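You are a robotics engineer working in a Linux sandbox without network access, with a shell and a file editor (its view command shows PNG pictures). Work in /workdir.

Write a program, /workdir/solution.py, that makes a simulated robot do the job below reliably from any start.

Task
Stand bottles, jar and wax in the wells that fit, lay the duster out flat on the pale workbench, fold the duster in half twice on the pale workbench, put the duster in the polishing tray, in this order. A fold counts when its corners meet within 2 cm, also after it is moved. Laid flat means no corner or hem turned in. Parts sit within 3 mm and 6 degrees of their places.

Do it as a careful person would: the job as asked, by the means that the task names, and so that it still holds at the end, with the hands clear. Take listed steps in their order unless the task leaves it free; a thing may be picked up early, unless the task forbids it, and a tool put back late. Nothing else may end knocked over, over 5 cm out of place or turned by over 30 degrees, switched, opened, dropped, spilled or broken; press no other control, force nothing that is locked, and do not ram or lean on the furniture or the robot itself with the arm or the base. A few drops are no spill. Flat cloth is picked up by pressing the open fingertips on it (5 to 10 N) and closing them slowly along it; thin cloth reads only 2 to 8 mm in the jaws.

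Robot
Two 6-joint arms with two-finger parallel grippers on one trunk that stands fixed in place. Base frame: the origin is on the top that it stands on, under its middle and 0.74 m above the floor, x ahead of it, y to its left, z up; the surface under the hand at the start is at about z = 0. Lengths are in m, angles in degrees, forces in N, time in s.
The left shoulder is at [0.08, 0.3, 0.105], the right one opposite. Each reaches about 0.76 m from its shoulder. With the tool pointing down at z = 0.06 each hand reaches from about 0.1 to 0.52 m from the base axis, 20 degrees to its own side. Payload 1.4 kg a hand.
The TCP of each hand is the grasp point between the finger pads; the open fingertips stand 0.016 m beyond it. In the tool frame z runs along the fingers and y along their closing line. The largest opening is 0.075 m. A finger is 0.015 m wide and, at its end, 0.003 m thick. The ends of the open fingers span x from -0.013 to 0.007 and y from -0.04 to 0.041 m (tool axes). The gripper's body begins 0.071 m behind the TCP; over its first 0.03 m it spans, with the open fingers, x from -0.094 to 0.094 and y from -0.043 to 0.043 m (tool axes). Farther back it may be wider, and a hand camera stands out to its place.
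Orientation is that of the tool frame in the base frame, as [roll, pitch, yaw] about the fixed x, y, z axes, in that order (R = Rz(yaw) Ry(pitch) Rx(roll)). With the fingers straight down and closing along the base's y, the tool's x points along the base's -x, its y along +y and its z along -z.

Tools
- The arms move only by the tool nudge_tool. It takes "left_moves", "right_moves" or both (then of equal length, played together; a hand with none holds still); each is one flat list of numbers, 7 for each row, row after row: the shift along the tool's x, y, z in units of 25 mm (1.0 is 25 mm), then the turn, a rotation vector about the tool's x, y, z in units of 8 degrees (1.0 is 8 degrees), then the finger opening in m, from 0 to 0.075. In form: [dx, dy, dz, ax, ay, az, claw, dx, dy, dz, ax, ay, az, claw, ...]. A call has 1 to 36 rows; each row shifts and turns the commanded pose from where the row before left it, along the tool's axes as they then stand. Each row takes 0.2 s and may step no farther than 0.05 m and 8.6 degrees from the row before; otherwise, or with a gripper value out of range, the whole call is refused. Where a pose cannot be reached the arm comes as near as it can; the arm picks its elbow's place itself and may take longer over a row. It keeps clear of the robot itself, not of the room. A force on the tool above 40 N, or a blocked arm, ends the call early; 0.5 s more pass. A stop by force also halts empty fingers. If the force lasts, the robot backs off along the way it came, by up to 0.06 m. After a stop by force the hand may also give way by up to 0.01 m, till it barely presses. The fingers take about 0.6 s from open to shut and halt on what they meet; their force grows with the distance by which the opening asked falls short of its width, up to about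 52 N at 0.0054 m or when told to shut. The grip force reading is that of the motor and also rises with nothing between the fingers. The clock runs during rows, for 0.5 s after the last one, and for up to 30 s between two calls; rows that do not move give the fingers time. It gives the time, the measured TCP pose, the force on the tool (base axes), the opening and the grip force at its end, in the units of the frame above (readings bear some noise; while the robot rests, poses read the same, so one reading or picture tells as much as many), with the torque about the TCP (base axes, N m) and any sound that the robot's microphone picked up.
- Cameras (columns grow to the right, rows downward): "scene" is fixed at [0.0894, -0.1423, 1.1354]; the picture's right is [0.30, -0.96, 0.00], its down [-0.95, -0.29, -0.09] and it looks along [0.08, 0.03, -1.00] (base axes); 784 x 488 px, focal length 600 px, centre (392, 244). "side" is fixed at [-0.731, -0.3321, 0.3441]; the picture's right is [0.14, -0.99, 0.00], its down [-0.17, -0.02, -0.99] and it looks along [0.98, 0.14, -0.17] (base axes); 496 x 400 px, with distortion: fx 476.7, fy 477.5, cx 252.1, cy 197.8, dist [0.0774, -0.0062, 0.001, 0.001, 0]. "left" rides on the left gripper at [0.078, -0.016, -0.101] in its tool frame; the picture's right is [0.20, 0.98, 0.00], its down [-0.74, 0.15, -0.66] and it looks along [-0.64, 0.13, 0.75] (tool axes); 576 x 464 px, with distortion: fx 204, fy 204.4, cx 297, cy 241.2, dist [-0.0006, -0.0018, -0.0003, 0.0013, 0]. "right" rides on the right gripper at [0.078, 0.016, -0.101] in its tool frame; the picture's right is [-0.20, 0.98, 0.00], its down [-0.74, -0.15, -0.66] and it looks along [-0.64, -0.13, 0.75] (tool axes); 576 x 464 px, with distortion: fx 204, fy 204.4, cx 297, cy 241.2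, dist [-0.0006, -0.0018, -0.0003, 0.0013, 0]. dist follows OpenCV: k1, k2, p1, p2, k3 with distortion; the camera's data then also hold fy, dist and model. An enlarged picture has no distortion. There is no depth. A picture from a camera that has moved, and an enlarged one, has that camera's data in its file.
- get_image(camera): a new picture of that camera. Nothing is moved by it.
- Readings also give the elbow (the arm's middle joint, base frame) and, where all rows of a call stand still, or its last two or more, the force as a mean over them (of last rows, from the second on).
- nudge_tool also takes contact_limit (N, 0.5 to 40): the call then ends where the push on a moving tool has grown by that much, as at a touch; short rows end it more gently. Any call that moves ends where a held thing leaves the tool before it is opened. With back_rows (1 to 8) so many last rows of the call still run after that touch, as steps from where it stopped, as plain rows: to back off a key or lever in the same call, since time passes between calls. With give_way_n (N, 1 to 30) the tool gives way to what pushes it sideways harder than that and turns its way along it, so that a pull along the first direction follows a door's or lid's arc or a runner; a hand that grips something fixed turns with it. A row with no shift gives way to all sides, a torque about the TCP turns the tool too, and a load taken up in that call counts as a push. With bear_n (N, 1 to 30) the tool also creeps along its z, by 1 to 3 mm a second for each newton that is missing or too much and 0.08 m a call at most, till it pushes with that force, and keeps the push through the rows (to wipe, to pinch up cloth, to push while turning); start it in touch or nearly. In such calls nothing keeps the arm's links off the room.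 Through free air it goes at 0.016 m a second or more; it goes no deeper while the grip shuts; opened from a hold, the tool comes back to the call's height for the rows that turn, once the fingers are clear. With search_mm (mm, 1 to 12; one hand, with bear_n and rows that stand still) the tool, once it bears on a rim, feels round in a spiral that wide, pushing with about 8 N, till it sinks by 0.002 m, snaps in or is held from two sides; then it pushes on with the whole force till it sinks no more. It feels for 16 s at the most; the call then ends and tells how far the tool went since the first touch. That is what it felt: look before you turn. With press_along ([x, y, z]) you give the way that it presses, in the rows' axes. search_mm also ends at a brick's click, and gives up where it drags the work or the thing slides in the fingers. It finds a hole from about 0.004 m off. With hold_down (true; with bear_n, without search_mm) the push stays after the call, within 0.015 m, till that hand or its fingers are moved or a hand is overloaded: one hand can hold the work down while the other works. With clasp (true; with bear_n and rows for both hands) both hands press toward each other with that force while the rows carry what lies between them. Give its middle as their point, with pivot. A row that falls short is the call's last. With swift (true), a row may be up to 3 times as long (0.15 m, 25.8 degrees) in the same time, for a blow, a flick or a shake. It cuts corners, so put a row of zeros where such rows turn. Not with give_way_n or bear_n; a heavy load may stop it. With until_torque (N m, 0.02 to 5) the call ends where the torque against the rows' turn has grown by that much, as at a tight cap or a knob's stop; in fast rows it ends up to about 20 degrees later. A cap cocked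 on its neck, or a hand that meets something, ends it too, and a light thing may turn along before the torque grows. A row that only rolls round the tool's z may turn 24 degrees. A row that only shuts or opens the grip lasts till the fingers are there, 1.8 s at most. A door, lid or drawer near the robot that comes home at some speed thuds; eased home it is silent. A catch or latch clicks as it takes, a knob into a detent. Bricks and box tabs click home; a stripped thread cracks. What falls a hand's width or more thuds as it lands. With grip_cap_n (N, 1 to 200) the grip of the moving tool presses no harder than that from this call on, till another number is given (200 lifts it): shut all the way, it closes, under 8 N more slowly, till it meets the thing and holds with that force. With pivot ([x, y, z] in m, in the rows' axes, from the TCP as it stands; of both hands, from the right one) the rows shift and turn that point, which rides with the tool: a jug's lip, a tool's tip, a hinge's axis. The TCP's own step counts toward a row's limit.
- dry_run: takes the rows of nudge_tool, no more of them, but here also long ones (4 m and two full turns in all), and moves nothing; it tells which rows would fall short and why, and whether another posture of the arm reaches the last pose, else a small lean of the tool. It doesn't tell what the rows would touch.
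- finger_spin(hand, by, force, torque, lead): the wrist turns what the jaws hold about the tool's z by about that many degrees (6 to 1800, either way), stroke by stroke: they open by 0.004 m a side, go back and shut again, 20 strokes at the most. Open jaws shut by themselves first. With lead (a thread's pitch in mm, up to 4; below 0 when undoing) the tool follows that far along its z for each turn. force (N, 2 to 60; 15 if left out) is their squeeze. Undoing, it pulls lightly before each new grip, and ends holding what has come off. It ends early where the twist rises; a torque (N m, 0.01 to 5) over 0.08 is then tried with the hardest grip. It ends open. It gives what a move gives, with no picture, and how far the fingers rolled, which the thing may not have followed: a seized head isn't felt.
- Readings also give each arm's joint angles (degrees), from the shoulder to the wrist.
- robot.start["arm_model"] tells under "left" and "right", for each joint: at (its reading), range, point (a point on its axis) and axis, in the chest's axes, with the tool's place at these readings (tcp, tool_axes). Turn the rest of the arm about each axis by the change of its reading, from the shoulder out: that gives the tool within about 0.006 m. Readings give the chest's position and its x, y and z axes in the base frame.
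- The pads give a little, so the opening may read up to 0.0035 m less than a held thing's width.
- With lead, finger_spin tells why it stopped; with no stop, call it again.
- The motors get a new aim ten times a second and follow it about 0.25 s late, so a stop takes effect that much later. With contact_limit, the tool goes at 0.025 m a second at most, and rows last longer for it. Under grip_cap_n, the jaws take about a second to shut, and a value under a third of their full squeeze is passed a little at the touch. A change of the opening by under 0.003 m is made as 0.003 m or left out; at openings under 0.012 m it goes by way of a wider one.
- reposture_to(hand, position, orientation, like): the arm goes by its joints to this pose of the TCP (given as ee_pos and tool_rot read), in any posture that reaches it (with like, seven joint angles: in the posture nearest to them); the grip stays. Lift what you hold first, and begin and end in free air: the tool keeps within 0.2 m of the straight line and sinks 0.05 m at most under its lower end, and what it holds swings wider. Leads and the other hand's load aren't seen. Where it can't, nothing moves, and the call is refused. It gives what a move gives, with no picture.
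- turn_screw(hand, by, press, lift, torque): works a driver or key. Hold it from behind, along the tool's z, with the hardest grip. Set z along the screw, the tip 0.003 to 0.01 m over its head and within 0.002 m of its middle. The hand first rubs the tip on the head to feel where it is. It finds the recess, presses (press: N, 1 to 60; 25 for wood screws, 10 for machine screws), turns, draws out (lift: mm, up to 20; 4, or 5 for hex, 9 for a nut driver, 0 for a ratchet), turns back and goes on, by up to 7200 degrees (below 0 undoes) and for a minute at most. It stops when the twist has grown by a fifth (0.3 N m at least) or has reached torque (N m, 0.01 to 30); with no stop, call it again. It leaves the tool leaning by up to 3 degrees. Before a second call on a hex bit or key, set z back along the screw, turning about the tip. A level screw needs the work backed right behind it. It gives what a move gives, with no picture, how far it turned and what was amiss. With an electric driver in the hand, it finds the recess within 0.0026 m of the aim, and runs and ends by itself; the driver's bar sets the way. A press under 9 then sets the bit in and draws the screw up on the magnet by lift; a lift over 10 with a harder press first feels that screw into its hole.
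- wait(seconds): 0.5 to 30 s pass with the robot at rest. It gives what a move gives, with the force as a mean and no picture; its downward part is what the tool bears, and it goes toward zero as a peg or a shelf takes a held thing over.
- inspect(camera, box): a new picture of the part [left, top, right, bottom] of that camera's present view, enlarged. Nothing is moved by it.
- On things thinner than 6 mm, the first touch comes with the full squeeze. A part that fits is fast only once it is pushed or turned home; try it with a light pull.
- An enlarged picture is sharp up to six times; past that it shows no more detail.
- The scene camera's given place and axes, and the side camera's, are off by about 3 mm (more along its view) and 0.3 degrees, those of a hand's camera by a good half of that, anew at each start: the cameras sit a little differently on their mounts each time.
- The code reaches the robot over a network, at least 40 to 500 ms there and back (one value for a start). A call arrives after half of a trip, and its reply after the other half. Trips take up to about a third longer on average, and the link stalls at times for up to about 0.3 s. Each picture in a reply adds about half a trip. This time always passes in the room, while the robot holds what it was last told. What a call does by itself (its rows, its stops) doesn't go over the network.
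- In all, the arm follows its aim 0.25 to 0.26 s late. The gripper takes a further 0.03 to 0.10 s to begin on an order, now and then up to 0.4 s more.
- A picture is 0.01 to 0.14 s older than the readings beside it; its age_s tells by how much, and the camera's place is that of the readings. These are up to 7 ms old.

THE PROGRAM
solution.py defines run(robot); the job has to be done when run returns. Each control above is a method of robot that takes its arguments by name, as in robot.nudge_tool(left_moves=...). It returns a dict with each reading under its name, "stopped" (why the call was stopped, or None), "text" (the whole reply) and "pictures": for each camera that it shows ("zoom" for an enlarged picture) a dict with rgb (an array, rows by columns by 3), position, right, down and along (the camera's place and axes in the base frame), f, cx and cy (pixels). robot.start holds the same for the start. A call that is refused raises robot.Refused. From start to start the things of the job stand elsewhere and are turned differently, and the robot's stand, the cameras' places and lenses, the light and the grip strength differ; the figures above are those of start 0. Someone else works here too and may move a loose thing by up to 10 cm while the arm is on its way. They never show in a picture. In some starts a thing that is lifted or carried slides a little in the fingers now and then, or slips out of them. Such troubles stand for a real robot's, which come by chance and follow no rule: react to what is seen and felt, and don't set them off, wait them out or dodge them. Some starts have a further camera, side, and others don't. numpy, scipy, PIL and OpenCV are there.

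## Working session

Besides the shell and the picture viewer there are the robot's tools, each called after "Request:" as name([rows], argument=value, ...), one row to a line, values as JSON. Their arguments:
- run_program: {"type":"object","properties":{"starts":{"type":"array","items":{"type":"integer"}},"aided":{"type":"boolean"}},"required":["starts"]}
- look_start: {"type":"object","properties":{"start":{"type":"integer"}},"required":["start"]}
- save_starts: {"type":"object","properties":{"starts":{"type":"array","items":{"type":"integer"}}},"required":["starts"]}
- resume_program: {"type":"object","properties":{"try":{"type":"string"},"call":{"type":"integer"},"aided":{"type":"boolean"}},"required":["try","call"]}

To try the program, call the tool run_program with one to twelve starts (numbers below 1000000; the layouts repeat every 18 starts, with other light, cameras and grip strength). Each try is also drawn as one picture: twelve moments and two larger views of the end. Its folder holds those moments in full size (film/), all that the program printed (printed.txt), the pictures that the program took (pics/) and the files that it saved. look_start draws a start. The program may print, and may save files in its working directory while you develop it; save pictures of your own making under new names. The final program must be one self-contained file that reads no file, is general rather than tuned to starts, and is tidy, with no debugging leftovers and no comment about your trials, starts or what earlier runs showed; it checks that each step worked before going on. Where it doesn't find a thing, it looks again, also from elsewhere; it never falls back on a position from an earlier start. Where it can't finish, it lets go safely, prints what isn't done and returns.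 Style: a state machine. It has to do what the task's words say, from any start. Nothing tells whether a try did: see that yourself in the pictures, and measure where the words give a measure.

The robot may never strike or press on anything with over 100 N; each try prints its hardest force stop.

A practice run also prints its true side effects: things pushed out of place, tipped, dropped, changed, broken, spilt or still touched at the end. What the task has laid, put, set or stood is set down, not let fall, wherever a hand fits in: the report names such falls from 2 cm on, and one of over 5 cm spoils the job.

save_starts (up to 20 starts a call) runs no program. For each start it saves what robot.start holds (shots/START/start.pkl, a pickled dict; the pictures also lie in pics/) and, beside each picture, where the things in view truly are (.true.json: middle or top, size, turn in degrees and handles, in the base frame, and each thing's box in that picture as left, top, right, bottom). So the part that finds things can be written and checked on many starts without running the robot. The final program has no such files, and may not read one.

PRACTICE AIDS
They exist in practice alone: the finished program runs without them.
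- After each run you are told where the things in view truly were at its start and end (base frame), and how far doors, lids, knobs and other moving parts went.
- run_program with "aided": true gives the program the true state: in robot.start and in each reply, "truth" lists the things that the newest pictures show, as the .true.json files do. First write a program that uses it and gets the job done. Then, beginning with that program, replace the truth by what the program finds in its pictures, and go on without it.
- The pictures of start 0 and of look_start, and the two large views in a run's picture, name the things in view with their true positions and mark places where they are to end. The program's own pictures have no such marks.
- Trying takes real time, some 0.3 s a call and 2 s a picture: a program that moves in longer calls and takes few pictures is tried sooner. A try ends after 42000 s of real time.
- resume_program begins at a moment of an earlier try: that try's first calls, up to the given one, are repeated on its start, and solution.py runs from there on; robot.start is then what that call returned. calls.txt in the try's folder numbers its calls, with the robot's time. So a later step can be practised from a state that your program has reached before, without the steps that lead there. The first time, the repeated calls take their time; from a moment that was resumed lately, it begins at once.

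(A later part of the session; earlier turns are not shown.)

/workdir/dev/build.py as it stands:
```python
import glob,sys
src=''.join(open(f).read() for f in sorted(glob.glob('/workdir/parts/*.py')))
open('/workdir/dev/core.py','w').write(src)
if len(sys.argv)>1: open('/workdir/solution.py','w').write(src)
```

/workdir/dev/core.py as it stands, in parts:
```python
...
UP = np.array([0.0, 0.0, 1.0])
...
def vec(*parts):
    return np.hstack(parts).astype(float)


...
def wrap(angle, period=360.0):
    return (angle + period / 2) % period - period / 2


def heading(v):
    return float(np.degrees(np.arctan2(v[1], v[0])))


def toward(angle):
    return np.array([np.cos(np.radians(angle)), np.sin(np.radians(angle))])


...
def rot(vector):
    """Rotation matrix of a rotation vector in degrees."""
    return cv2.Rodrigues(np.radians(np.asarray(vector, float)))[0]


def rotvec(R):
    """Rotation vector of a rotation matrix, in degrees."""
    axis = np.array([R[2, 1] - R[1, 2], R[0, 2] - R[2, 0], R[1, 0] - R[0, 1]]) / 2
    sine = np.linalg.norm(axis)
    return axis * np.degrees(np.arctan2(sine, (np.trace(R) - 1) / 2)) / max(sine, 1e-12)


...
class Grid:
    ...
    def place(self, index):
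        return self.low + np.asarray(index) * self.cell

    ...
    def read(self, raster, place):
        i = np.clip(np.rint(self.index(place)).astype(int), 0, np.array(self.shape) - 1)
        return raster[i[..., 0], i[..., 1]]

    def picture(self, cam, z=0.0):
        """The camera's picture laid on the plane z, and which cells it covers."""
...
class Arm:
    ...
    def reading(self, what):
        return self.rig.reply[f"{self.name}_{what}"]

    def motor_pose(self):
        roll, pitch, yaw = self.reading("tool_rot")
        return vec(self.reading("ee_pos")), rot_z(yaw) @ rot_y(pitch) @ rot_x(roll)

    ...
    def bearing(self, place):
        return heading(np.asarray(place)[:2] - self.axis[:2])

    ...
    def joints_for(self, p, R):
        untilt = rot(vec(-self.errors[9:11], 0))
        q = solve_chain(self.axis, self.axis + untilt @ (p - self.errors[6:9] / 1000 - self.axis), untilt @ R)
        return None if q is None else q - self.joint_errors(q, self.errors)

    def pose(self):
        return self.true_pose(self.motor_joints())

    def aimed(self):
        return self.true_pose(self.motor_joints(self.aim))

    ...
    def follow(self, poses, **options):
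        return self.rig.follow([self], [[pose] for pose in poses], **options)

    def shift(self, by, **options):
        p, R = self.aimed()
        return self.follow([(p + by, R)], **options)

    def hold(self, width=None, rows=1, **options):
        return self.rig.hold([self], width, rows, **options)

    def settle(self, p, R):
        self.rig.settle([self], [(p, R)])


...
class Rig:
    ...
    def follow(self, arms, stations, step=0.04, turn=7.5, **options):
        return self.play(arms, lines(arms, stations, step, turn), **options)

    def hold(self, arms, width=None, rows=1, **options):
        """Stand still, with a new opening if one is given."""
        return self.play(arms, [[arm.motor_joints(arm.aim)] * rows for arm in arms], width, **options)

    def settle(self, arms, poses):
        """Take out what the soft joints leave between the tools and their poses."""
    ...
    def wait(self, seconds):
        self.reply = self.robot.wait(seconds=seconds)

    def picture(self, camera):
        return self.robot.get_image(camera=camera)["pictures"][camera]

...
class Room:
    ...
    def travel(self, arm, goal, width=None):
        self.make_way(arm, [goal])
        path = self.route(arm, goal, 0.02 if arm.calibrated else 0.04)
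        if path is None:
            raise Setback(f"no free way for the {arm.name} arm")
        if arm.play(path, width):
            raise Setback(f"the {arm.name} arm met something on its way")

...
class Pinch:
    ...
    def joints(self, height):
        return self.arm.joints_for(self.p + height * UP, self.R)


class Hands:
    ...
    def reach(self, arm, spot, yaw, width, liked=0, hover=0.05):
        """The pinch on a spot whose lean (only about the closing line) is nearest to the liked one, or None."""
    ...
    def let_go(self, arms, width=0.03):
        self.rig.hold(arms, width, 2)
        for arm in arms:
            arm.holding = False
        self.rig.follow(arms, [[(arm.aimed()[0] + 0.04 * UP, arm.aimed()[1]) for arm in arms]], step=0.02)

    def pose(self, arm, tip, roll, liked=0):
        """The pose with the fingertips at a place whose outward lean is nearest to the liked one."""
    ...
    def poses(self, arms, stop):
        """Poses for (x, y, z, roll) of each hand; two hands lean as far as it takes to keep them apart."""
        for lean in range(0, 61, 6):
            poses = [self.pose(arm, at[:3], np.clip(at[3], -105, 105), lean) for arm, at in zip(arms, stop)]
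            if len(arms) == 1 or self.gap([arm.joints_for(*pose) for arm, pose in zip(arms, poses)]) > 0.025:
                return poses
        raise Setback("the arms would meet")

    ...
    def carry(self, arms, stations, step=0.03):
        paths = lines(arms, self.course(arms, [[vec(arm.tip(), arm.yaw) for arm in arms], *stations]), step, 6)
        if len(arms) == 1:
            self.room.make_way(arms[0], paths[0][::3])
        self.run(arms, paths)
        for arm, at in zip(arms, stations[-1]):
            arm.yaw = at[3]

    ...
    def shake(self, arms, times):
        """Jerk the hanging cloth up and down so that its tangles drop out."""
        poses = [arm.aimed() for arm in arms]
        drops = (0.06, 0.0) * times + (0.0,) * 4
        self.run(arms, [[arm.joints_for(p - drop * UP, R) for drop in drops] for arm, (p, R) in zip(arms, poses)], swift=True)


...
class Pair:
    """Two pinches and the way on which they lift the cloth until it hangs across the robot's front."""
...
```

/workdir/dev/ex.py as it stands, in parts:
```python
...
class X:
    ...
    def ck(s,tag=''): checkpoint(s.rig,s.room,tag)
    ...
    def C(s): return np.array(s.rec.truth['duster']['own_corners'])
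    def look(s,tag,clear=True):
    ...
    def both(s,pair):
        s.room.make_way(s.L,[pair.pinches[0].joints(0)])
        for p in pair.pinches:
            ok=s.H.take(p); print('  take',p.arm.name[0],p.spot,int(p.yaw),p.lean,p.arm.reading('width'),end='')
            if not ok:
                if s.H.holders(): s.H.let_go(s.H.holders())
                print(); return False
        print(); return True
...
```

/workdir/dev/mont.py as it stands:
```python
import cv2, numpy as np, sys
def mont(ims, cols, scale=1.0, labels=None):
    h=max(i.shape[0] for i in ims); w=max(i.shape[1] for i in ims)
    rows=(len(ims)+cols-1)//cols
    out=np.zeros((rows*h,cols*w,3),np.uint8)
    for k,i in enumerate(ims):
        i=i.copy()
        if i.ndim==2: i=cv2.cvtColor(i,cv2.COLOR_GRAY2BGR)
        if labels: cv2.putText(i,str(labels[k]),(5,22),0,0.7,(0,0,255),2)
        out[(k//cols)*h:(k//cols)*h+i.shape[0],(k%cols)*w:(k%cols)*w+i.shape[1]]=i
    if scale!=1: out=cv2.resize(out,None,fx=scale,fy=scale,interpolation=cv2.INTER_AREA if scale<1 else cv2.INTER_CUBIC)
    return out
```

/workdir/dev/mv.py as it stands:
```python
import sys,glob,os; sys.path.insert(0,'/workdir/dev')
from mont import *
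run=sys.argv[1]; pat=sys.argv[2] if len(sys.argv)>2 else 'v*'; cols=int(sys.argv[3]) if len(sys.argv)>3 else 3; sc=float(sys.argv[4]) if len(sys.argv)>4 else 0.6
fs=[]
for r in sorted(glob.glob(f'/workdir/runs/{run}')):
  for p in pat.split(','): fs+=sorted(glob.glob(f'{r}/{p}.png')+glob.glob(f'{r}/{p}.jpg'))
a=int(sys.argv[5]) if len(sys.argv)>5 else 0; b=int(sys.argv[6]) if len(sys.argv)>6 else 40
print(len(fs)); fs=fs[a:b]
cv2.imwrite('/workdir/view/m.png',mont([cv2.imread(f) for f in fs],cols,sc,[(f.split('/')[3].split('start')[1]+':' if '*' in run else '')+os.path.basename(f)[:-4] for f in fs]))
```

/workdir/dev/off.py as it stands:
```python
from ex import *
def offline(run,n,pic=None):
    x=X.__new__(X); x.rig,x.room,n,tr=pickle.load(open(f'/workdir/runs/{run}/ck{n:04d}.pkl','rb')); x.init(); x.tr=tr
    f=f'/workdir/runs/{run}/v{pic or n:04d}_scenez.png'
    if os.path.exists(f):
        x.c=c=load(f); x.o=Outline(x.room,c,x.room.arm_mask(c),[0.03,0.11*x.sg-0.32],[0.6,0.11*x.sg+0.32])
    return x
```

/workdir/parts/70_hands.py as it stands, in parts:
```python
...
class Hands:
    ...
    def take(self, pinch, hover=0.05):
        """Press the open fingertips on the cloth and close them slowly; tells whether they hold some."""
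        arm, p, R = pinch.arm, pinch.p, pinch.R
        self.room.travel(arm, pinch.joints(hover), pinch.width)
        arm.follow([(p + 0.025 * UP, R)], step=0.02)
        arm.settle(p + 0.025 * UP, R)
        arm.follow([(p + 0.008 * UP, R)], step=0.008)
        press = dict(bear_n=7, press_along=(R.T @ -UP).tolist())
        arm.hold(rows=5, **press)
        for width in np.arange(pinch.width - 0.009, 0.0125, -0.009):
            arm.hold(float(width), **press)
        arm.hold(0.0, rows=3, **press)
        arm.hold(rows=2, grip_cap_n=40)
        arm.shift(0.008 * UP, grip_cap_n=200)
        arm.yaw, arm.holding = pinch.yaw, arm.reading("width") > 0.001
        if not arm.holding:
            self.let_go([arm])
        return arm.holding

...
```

View /workdir/view/m.png

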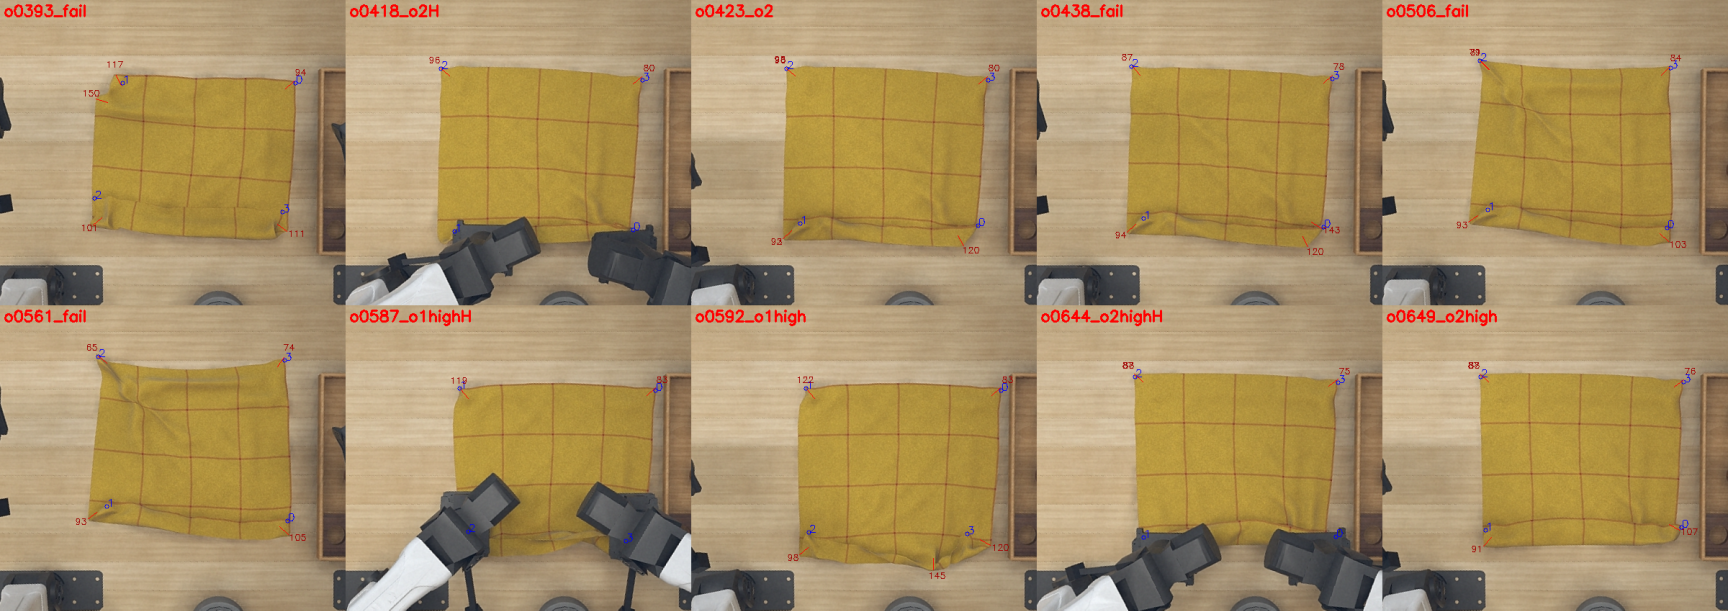

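```bash
cd /workdir
cat > solution.py <<'E'
import sys; sys.path.insert(0,'/workdir/dev')
from ex import *
def run(robot):
    x=X(robot,'040_start9',649); H=x.H; x.show=0
    def tilt(a,R): return rotvec(R.T@a.pose()[1])
    for a,spot,yaw in ((x.R,(0.38,-0.08),90),(x.R,(0.38,-0.08),-45),(x.R,(0.38,-0.08),0),(x.L,(0.39,0.16),-90),(x.L,(0.22,0.15),-45),(x.R,(0.22,-0.09),45)):
        P=H.reach(a,vec(spot),yaw,0.03); p,R=P.p,P.R
        x.room.travel(a,P.joints(0.05),0.03); a.follow([(p+0.025*UP,R)],step=0.02); a.settle(p+0.025*UP,R); a.follow([(p+0.008*UP,R)],step=0.008)
        print(a.name,spot,yaw,'hover',tilt(a,R),np.rint(1000*(a.pose()[0]-p)),a.reading('contact_force'))
        k=dict(bear_n=7,press_along=(R.T@-UP).tolist())
        for i in range(2):
            a.hold(rows=5,**k); print('   press',tilt(a,R),np.rint(1000*(a.pose()[0]-p)),a.reading('contact_force'),a.reading('wrist_torque'))
        for i in range(3):
            e=tilt(a,R); x.rig.reply=x.rec.nudge_tool(**{a.name+'_moves':[0,0,0,-e[0]/8,-e[1]/8,0,0.03]+[0,0,0,0,0,0,0.03]*2},**k); a.aim=a.motor_pose()
            print('   level',tilt(a,R),np.rint(1000*(a.pose()[0]-p)),a.reading('contact_force'))
        a.shift(0.05*UP)
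E
```

```text
(no output)
```

Request:
resume_program(try="040_start9", call=649, aided=true)

```text
start 9: the program ran to its end; ended at 1244 s after 70 calls; force stops 0; side effects: none; picture: runs/041_start9/film.png
truly, at the start (base frame, m): polishing tray middle [0.243, -0.012, 0.014], turned 29.0 degrees; shellac bottle middle [0.284, 0.028, 0.054], turned 29.0 degrees; oil bottle middle [0.244, -0.119, 0.046], turned 29.0 degrees; pumice jar middle [0.323, -0.065, 0.034], turned 29.0 degrees; wax stick middle [0.201, -0.029, 0.044], turned 29.0 degrees; duster middle [0.294, 0.571, 0.017], its own corners [[0.241, 0.458, 0.001], [0.215, 0.587, 0.001], [0.411, 0.645, 0.001], [0.406, 0.59, 0.001]], 27% lying open; pale workbench top [0.16, 0.345, 0.0], turned -90.0 degrees; polishing tray top [0.26, -0.043, 0.006], turned 29.0 degrees
truly, at the end (base frame, m): polishing tray middle [0.274, -0.292, 0.014], turned 89.0 degrees; shellac bottle middle [0.259, -0.237, 0.054], turned 89.0 degrees; oil bottle middle [0.368, -0.343, 0.046], turned 89.0 degrees; pumice jar middle [0.359, -0.248, 0.034], turned 89.0 degrees; wax stick middle [0.268, -0.337, 0.044], turned 89.0 degrees; duster middle [0.268, 0.033, 0.003], its own corners [[0.172, -0.14, 0.002], [0.168, 0.199, 0.002], [0.435, 0.207, 0.009], [0.426, -0.144, 0.001]], 82% lying open; pale workbench top [0.16, 0.345, 0.0], turned -90.0 degrees; polishing tray top [0.31, -0.292, 0.006], turned 89.0 degrees
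01  -0.319] [ 0. -0. -3.] [2.6, 3.2, 6.7] [0.01, 0.14, -0.03]
   press [ 0.088 -0.013 -0.321] [ 0. -0. -3.] [2.6, 2.7, 9.2] [0.02, 0.17, -0.01]
   level [ 0.091  0.087 -0.321] [ 0. -0. -3.] [2.2, 2.6, 8.1]
   level [ 0.091  0.087 -0.321] [ 0. -0. -3.] [1.8, 2.1, 8.3]
   level [ 0.091  0.087 -0.321] [ 0. -0. -3.] [1.7, 2.1, 8.0]
right (0.38, -0.08) -45 hover [-0.187 -0.06   0.297] [-0. -0. 12.] [-2.7, -1.7, 0.0]
   press [-0.289 -0.058  0.294] [ 0. -0. -3.] [-0.4, -0.4, 1.6] [0.01, 0.01, -0.01]
   press [-0.383  0.145  0.391] [-0. -0. -3.] [2.9, 1.5, 8.2] [-0.13, 0.1, 0.03]
   level [-0.381  0.145  0.391] [-0. -0. -3.] [2.7, 0.0, 7.0]
   level [0.12  0.23  0.304] [-0.  0. -4.] [0.6, 0.4, 9.0]
   level [-0.284  0.043  0.294] [-1.  0. -4.] [3.8, -0.6, 8.0]
right (0.38, -0.08) 0 hover [0.092 0.101 0.101] [ 0.  0. 10.] [0.4, -0.8, 0.7]
   press [-0.006  0.201  0.2  ] [ 0. -0. -3.] [4.0, 2.6, 7.6] [-0.13, -0.01, -0.02]
   press [-0.006  0.203  0.2  ] [ 0. -0. -3.] [-2.2, -0.9, 4.6] [-0.09, -0.03, -0.02]
   level [-0.422 -0.193 -0.107] [-0. -0. -3.] [2.7, 1.7, 9.3]
   level [-0.219 -0.099 -0.303] [-0.  1. -3.] [-0.9, -1.1, 8.8]
   level [-0.219 -0.099 -0.303] [-0.  1. -3.] [-0.4, -0.9, 8.7]
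left (0.39, 0.16) -90 hover [-0.203 -0.131  0.156] [-0.  1. 11.] [-0.9, 0.5, 1.0]
   press [-0.315  0.164  0.26 ] [0. 1. 0.] [1.7, -1.9, 11.0] [-0.04, 0.16, 0.03]
   press [-0.315  0.163  0.26 ] [0. 1. 0.] [1.7, -1.4, 9.3] [-0.06, 0.13, 0.06]
   level [-0.315  0.162  0.26 ] [0. 2. 0.] [0.1, -1.7, 8.2]
   level [0.09  0.069 0.455] [ 1.  2. -0.] [-3.5, 0.0, 6.9]
   level [0.086 0.17  0.456] [ 1.  2. -0.] [-2.5, -0.8, 8.1]
left (0.22, 0.15) -45 hover [ 0.165  0.034 -0.241] [-0.  0.  9.] [-0.5, 0.8, 1.0]
   press [ 0.164  0.032 -0.141] [-1.  0. -0.] [0.6, -0.1, 4.8] [0.01, 0.04, -0.05]
   press [ 0.163  0.129 -0.343] [-0.  0. -0.] [-0.1, -0.5, 8.4] [0.03, -0.06, 0.0]
   level [-0.135 -0.073  0.16 ] [-1. -0.  0.] [2.4, -1.8, 8.0]
   level [-0.033 -0.073 -0.04 ] [-0.  0.  0.] [1.1, -0.8, 9.6]
   level [-0.033 -0.073 -0.04 ] [-0.  0.  0.] [1.8, -2.0, 8.1]
right (0.22, -0.09) 45 hover [-0.112 -0.197 -0.111] [-0.  0. 10.] [0.5, 0.9, 1.7]
   press [-0.112 -0.206 -0.211] [ 0. -0. -1.] [0.1, 0.2, 1.7] [-0.01, 0.03, -0.03]
   press [-0.108 -0.106 -0.111] [ 0. -1. -3.] [-0.9, 1.2, 6.6] [-0.07, -0.07, 0.01]
   level [-0.108 -0.107 -0.111] [ 0. -1. -3.] [0.1, 1.3, 6.9]
   level [-0.109 -0.105 -0.111] [ 0. -1. -3.] [0.5, 3.2, 9.8]
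   level [ 0.001  0.193 -0.11 ] [ 0. -1. -3.] [-2.0, 0.2, 8.5]
```

```bash
cd /workdir; python3 - <<'E'
s=open('/workdir/parts/70_hands.py').read()
s=s.replace("""        arm.follow([(p + 0.008 * UP, R)], step=0.008)
""","""        arm.follow([(p + 0.005 * UP, R)], step=0.008)
""").replace("arm.hold(rows=5, **press)","arm.hold(rows=10, **press)")
open('/workdir/parts/70_hands.py','w').write(s)
E
python3 dev/build.py
cat > solution.py <<'E'
import sys; sys.path.insert(0,'/workdir/dev')
from ex import *
import io,contextlib
def run(robot):
    x=X(robot,'040_start9',649); H=x.H; x.show=0
    def quiet(f,*a):
        with contextlib.redirect_stdout(io.StringIO()): return f(*a)
    for yaw in (-90,45):
      for tilt in (0,1.5,-1.5):
        quiet(x.look,'t'); C0=x.C.copy(); out=[]
        for a in x.A:
            t=max(x.t,key=lambda t:t.place@[1,a.side*.7]); w=0.03
            e1,e2=(.026,.018) if yaw==-90 else (.024,.024)
            P=H.reach(a,t.place-[e1,a.side*e2],a.side*yaw,w)
            b=a.bearing(P.spot); ax=vec(toward(P.yaw),0); sgn=np.sign(ax@vec(toward(b-90),0))
            P.R=rot(tilt*sgn*ax)@P.R   # positive: fingertips swung outward
            ok=quiet(H.take,P); out.append((a.name,ok,a.reading('width')))
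            if ok:
                k=dict(bear_n=5); a.hold(rows=6,**k); a.hold(0.015,**k); a.hold(w,rows=2,**k); a.holding=False; a.shift(0.04*UP)
        print(yaw,tilt,out)
    x.look('end')
E
```

```text
(no output)
```

Request:
resume_program(try="040_start9", call=649, aided=true)

```text
start 9: the program ran to its end; ended at 1445 s after 178 calls; force stops 0; side effects: none; picture: runs/042_start9/film.png
truly, at the start (base frame, m): polishing tray middle [0.243, -0.012, 0.014], turned 29.0 degrees; shellac bottle middle [0.284, 0.028, 0.054], turned 29.0 degrees; oil bottle middle [0.244, -0.119, 0.046], turned 29.0 degrees; pumice jar middle [0.323, -0.065, 0.034], turned 29.0 degrees; wax stick middle [0.201, -0.029, 0.044], turned 29.0 degrees; duster middle [0.294, 0.571, 0.017], its own corners [[0.241, 0.458, 0.001], [0.215, 0.587, 0.001], [0.411, 0.645, 0.001], [0.406, 0.59, 0.001]], 27% lying open; pale workbench top [0.16, 0.345, 0.0], turned -90.0 degrees; polishing tray top [0.26, -0.043, 0.006], turned 29.0 degrees
truly, at the end (base frame, m): polishing tray middle [0.274, -0.292, 0.014], turned 89.0 degrees; shellac bottle middle [0.259, -0.237, 0.054], turned 89.0 degrees; oil bottle middle [0.368, -0.343, 0.046], turned 89.0 degrees; pumice jar middle [0.359, -0.248, 0.034], turned 89.0 degrees; wax stick middle [0.268, -0.337, 0.044], turned 89.0 degrees; duster middle [0.31, 0.034, 0.003], its own corners [[0.186, -0.137, 0.008], [0.242, 0.208, 0.002], [0.49, 0.196, 0.012], [0.46, -0.147, 0.002]], 82% lying open; pale workbench top [0.16, 0.345, 0.0], turned -90.0 degrees; polishing tray top [0.31, -0.292, 0.006], turned 89.0 degrees
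-90 0 [('left', True, 0.0016), ('right', False, 0.0301)]
-90 1.5 [('left', False, 0.0304), ('right', False, 0.0304)]
-90 -1.5 [('left', False, 0.0304), ('right', False, 0.0301)]
45 0 [('left', True, 0.0019), ('right', True, 0.0013)]
45 1.5 [('left', True, 0.0019), ('right', False, 0.0301)]
45 -1.5 [('left', True, 0.0019), ('right', False, 0.0304)]
827 end [[186,-137,8],[242,208,2],[490,196,12],[460,-147,2]] 0.82 0.80
```

```bash
cd /workdir; cat > solution.py <<'E'
import sys; sys.path.insert(0,'/workdir/dev')
from ex import *
def run(robot):
    x=X(robot,'040_start9',649); H=x.H; x.show=0; a=x.R
    def pic(): x.rec.inspect(camera='right',box=[190,180,400,290])
    for w in (0.03,0.05):
        x.look('t'); t=max(x.t,key=lambda t:t.place@[1,a.side*.7])
        P=H.reach(a,t.place-[w/2+0.011,a.side*.018],90,w); p,R=P.p,P.R
        x.room.travel(a,P.joints(0.05),w); a.follow([(p+0.025*UP,R)],step=0.02); a.settle(p+0.025*UP,R); a.follow([(p+0.005*UP,R)],step=0.008)
        k=dict(bear_n=7); a.hold(rows=10,**k); pic()
        for ww in np.linspace(w,0.013,4)[1:].tolist()+[0.0]:
            a.hold(ww,rows=2,**k); pic(); print(a.reading('width'),a.reading('grasp_force'),a.reading('contact_force'),a.reading('wrist_torque'),a.tip())
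        a.hold(0.015,**k); a.hold(w,rows=2,**k); a.shift(0.04*UP)
E
```

```text
(no output)
```

Request:
resume_program(try="040_start9", call=649, aided=true)

```text
start 9: the program ran to its end; ended at 1204 s after 41 calls; force stops 0; side effects: none; picture: runs/043_start9/film.png
truly, at the start (base frame, m): polishing tray middle [0.243, -0.012, 0.014], turned 29.0 degrees; shellac bottle middle [0.284, 0.028, 0.054], turned 29.0 degrees; oil bottle middle [0.244, -0.119, 0.046], turned 29.0 degrees; pumice jar middle [0.323, -0.065, 0.034], turned 29.0 degrees; wax stick middle [0.201, -0.029, 0.044], turned 29.0 degrees; duster middle [0.294, 0.571, 0.017], its own corners [[0.241, 0.458, 0.001], [0.215, 0.587, 0.001], [0.411, 0.645, 0.001], [0.406, 0.59, 0.001]], 27% lying open; pale workbench top [0.16, 0.345, 0.0], turned -90.0 degrees; polishing tray top [0.26, -0.043, 0.006], turned 29.0 degrees
truly, at the end (base frame, m): polishing tray middle [0.274, -0.292, 0.014], turned 89.0 degrees; shellac bottle middle [0.259, -0.237, 0.054], turned 89.0 degrees; oil bottle middle [0.368, -0.343, 0.046], turned 89.0 degrees; pumice jar middle [0.359, -0.248, 0.034], turned 89.0 degrees; wax stick middle [0.268, -0.337, 0.044], turned 89.0 degrees; duster middle [0.282, 0.016, 0.003], its own corners [[0.194, -0.159, 0.014], [0.179, 0.184, 0.002], [0.448, 0.191, 0.007], [0.432, -0.155, 0.001]], 80% lying open; pale workbench top [0.16, 0.345, 0.0], turned -90.0 degrees; polishing tray top [0.31, -0.292, 0.006], turned 89.0 degrees
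650 t [[173,-140,2],[168,199,2],[435,208,8],[426,-144,1]] 0.82 0.80 
0.0237 0.0 [-2.3, -0.6, 6.7] [0.08, 0.05, 0.0] [ 0.404 -0.128 -0.003]
0.0192 0.0 [-0.3, 0.1, 7.2] [0.09, 0.08, -0.03] [ 0.404 -0.129 -0.003]
0.0122 0.0 [1.1, 1.5, 9.5] [0.08, 0.06, -0.01] [ 0.404 -0.13  -0.003]
0.0 39.7 [0.7, 1.4, 10.0] [0.1, 0.04, -0.01] [ 0.403 -0.13  -0.003]
671 t [[183,-151,13],[175,192,2],[443,196,9],[429,-152,1]] 0.83 0.80 
0.0358 0.9 [0.9, 3.7, 11.8] [0.0, 0.23, -0.04] [ 0.394 -0.131 -0.003]
0.0262 1.3 [4.2, 3.6, 11.0] [0.06, 0.32, -0.09] [ 0.394 -0.132 -0.003]
0.0115 2.3 [-0.1, 2.3, 9.1] [0.02, 0.06, -0.01] [ 0.394 -0.132 -0.003]
0.0026 6.7 [0.3, 2.8, 8.2] [-0.01, 0.03, 0.03] [ 0.394 -0.132 -0.003]
```

```bash
cd /workdir; python3 dev/mv.py 043_start9 'v*rightz' 5 0.45
```

```text
10
```

View /workdir/view/m.png

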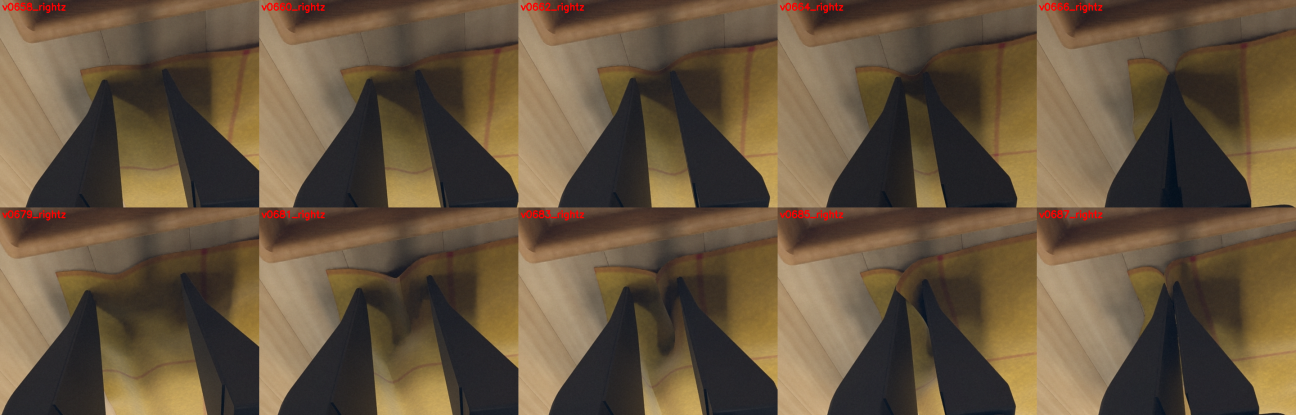

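```bash
cd /workdir
cat > solution.py <<'E'
import sys; sys.path.insert(0,'/workdir/dev')
from ex import *
def run(robot):
    x=X(robot,'040_start9',649); H=x.H; x.show=0; x.look('0')
    w=0.05; e1,e2=0.028,0.016; y0=-90
    tips=[max(x.t,key=lambda t:t.place@[1,s*.7]) for s in (1,-1)]
    turn=wrap(heading(tips[0].place-tips[1].place)-90)
    P=[H.reach(a,t.place-e1*toward(turn)-a.side*e2*toward(turn+90),turn+a.side*y0,w) for a,t in zip(x.A,tips)]
    pair=Pair(P,turn,0.03)
    if not x.both(pair): x.look('fail'); return
    H.carry(x.A,[*pair.lift,pair.at(0.43,0.44)]); H.shake(x.A,2); x.ck()
    def say(t): x.rig.picture('scene'); print(t,np.rint(1000*x.L.tip()),np.rint(1000*x.C[:,[0,2]]).astype(int).tolist())
    for s in((0.55,0.36),(0.46,0.29),(0.38,0.21),(0.3,0.13),(0.24,0.07),(0.2,0.035),(0.17,0.015)):
        H.carry(x.A,[pair.at(*s)]); say('at')
        if s[1]<0.15: x.rig.wait(2); say('  2s')
    x.look('H',False); x.ck()
    x.rig.follow(x.A,[[(a.aimed()[0]+[-0.005,0,-0.008],a.aimed()[1]) for a in x.A]],step=0.01)
    x.rig.follow(x.A,[[(a.aimed()[0]+[-0.035,0,0],a.aimed()[1]) for a in x.A]],step=0.007,width=0.02); say('wiped')
    H.let_go(x.A,0.02); x.look('wipe'); x.ck()
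E
```

```text
(no output)
```

Request:
resume_program(try="040_start9", call=649, aided=true)

```text
start 9: the program ran to its end; ended at 1233 s after 62 calls; force stops 0; side effects: none; picture: runs/044_start9/film.png
truly, at the start (base frame, m): polishing tray middle [0.243, -0.012, 0.014], turned 29.0 degrees; shellac bottle middle [0.284, 0.028, 0.054], turned 29.0 degrees; oil bottle middle [0.244, -0.119, 0.046], turned 29.0 degrees; pumice jar middle [0.323, -0.065, 0.034], turned 29.0 degrees; wax stick middle [0.201, -0.029, 0.044], turned 29.0 degrees; duster middle [0.294, 0.571, 0.017], its own corners [[0.241, 0.458, 0.001], [0.215, 0.587, 0.001], [0.411, 0.645, 0.001], [0.406, 0.59, 0.001]], 27% lying open; pale workbench top [0.16, 0.345, 0.0], turned -90.0 degrees; polishing tray top [0.26, -0.043, 0.006], turned 29.0 degrees
truly, at the end (base frame, m): polishing tray middle [0.274, -0.292, 0.014], turned 89.0 degrees; shellac bottle middle [0.259, -0.237, 0.054], turned 89.0 degrees; oil bottle middle [0.368, -0.343, 0.046], turned 89.0 degrees; pumice jar middle [0.359, -0.248, 0.034], turned 89.0 degrees; wax stick middle [0.268, -0.337, 0.044], turned 89.0 degrees; duster middle [0.292, 0.026, 0.003], its own corners [[0.391, -0.153, 0.001], [0.394, 0.193, 0.003], [0.182, 0.205, 0.007], [0.189, -0.116, 0.004]], 75% lying open; pale workbench top [0.16, 0.345, 0.0], turned -90.0 degrees; polishing tray top [0.31, -0.292, 0.006], turned 89.0 degrees
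650 0 [[173,-140,2],[168,199,2],[435,208,8],[426,-144,1]] 0.82 0.80 
  take l [0.411 0.194] -91 0 0.0019  take r [ 0.403 -0.127] 88 0 0.0016
CK 680  t=1196
at [549. 189. 356.] [[524, 61], [540, 59], [563, 345], [564, 356]]
at [464. 188. 287.] [[443, 1], [463, 13], [477, 276], [476, 278]]
at [385. 186. 207.] [[448, 1], [467, 7], [397, 198], [385, 192]]
at [304. 186. 127.] [[449, 1], [462, 2], [312, 113], [305, 109]]
  2s [303. 186. 127.] [[449, 1], [462, 2], [312, 113], [305, 109]]
at [242. 185.  66.] [[436, 1], [442, 2], [249, 51], [252, 47]]
  2s [242. 185.  66.] [[436, 1], [442, 2], [249, 52], [252, 47]]
at [201. 184.  31.] [[410, 1], [414, 2], [209, 17], [212, 11]]
  2s [201. 184.  31.] [[409, 1], [414, 2], [209, 16], [212, 11]]
at [172. 184.  11.] [[391, 1], [394, 2], [185, 1], [191, 4]]
  2s [172. 184.  10.] [[391, 1], [394, 2], [185, 1], [191, 4]]
703 H [[391,-153,1],[394,193,2],[185,200,1],[191,-115,4]] 0.73 0.66 
CK 703  t=1220
   !705 left hand out of reach, approached as far as the arm can: row 2 (row 2: the arm would meet the robot's body; short by 0.004 m and 0.0 degrees)
wiped [156. 183.   3.] [[391, 1], [394, 3], [182, 6], [186, 8]]
711 wipe [[391,-153,1],[394,193,3],[182,205,7],[189,-116,4]] 0.75 0.73 
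CK 711  t=1232
```

```bash
cd /workdir; python3 dev/mv.py 044_start9 'o0703*,o0711*' 2 1.2
```

```text
2
```

View /workdir/view/m.png

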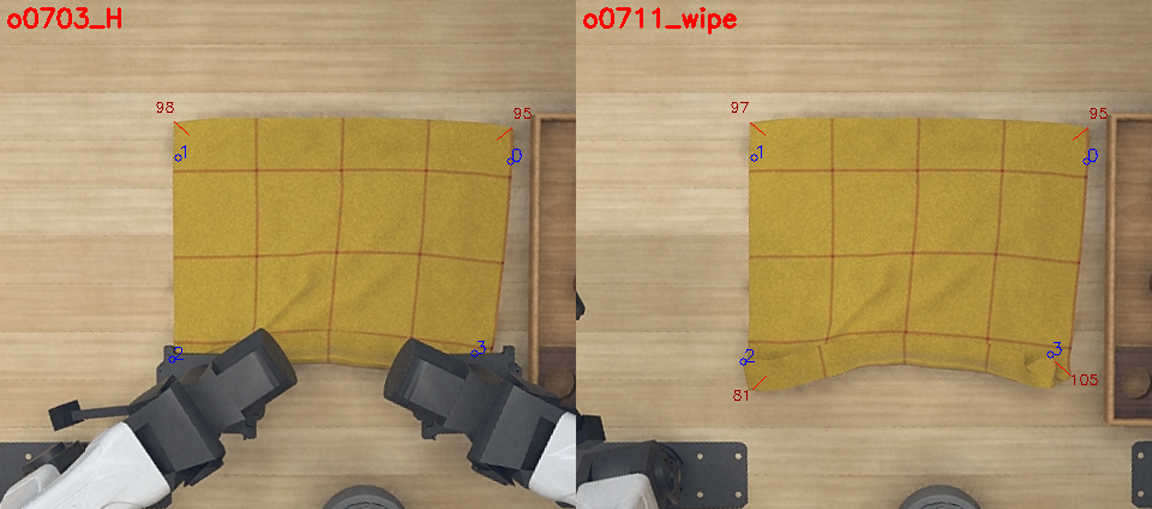

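```bash
cd /workdir
cat > dev/t7.py <<'E'
from off import *
x=offline('044_start9',680); H=x.H
for yaws in ((0,0),(-45,45),(-90,90),(45,-45)):
  for z in (0.36,0.32,0.28,0.24,0.2):
    for xx in np.arange(0.12,0.4,0.01):
        try:
            st=bar(vec(xx,0.03),z,0.3,yaws); P=H.poses(x.A,[vec(at[:3],wrap(at[3]-a.bearing(at))) for a,at in zip(x.A,st)])
            print(yaws,z,'min x %.2f'%xx,x.L.joints_for(*P[0]).round()); break
        except Setback: pass
E
cd dev; python3 t7.py
```

```text
(0, 0) 0.36 min x 0.22 [-18. -35.  81.  78.  16. -25.]
(0, 0) 0.32 min x 0.22 [-21. -36.  89.  77.  12. -25.]
(0, 0) 0.28 min x 0.21 [-25. -36.  95.  79.   9. -27.]
(0, 0) 0.24 min x 0.20 [-28. -37. 103.  78.   8. -28.]
(0, 0) 0.2 min x 0.18 [-32. -38. 110.  79.   6. -32.]
(-45, 45) 0.36 min x 0.25 [-38. -28.  76.  77.  -5.  11.]
(-45, 45) 0.32 min x 0.24 [-39. -31.  85.  77.  -4.   9.]
(-45, 45) 0.28 min x 0.22 [-41. -34.  93.  78.  -3.   6.]
(-45, 45) 0.24 min x 0.21 [-42. -33. 100.  78.  -2.   5.]
(-45, 45) 0.2 min x 0.18 [-47. -36. 109.  78.  -0.   0.]
(-90, 90) 0.36 min x 0.27 [-49. -27.  79.  77. -14.  50.]
(-90, 90) 0.32 min x 0.26 [-49. -29.  87.  77. -12.  48.]
(-90, 90) 0.28 min x 0.24 [-51. -32.  94.  78. -11.  44.]
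(-90, 90) 0.24 min x 0.22 [-54. -34. 102.  78.  -9.  41.]
(-90, 90) 0.2 min x 0.18 [-62. -37. 110.  79.  -7.  32.]
(45, -45) 0.36 min x 0.23 [ -3. -37.  88.  77.  26. -59.]
(45, -45) 0.32 min x 0.23 [ -9. -37.  93.  79.  19. -60.]
(45, -45) 0.28 min x 0.22 [-12. -39. 101.  79.  16. -61.]
(45, -45) 0.24 min x 0.20 [ 42. -65. 137.  76.  75. -25.]
(45, -45) 0.2 min x 0.19 [-19. -43. 116.  78.  12. -65.]
```

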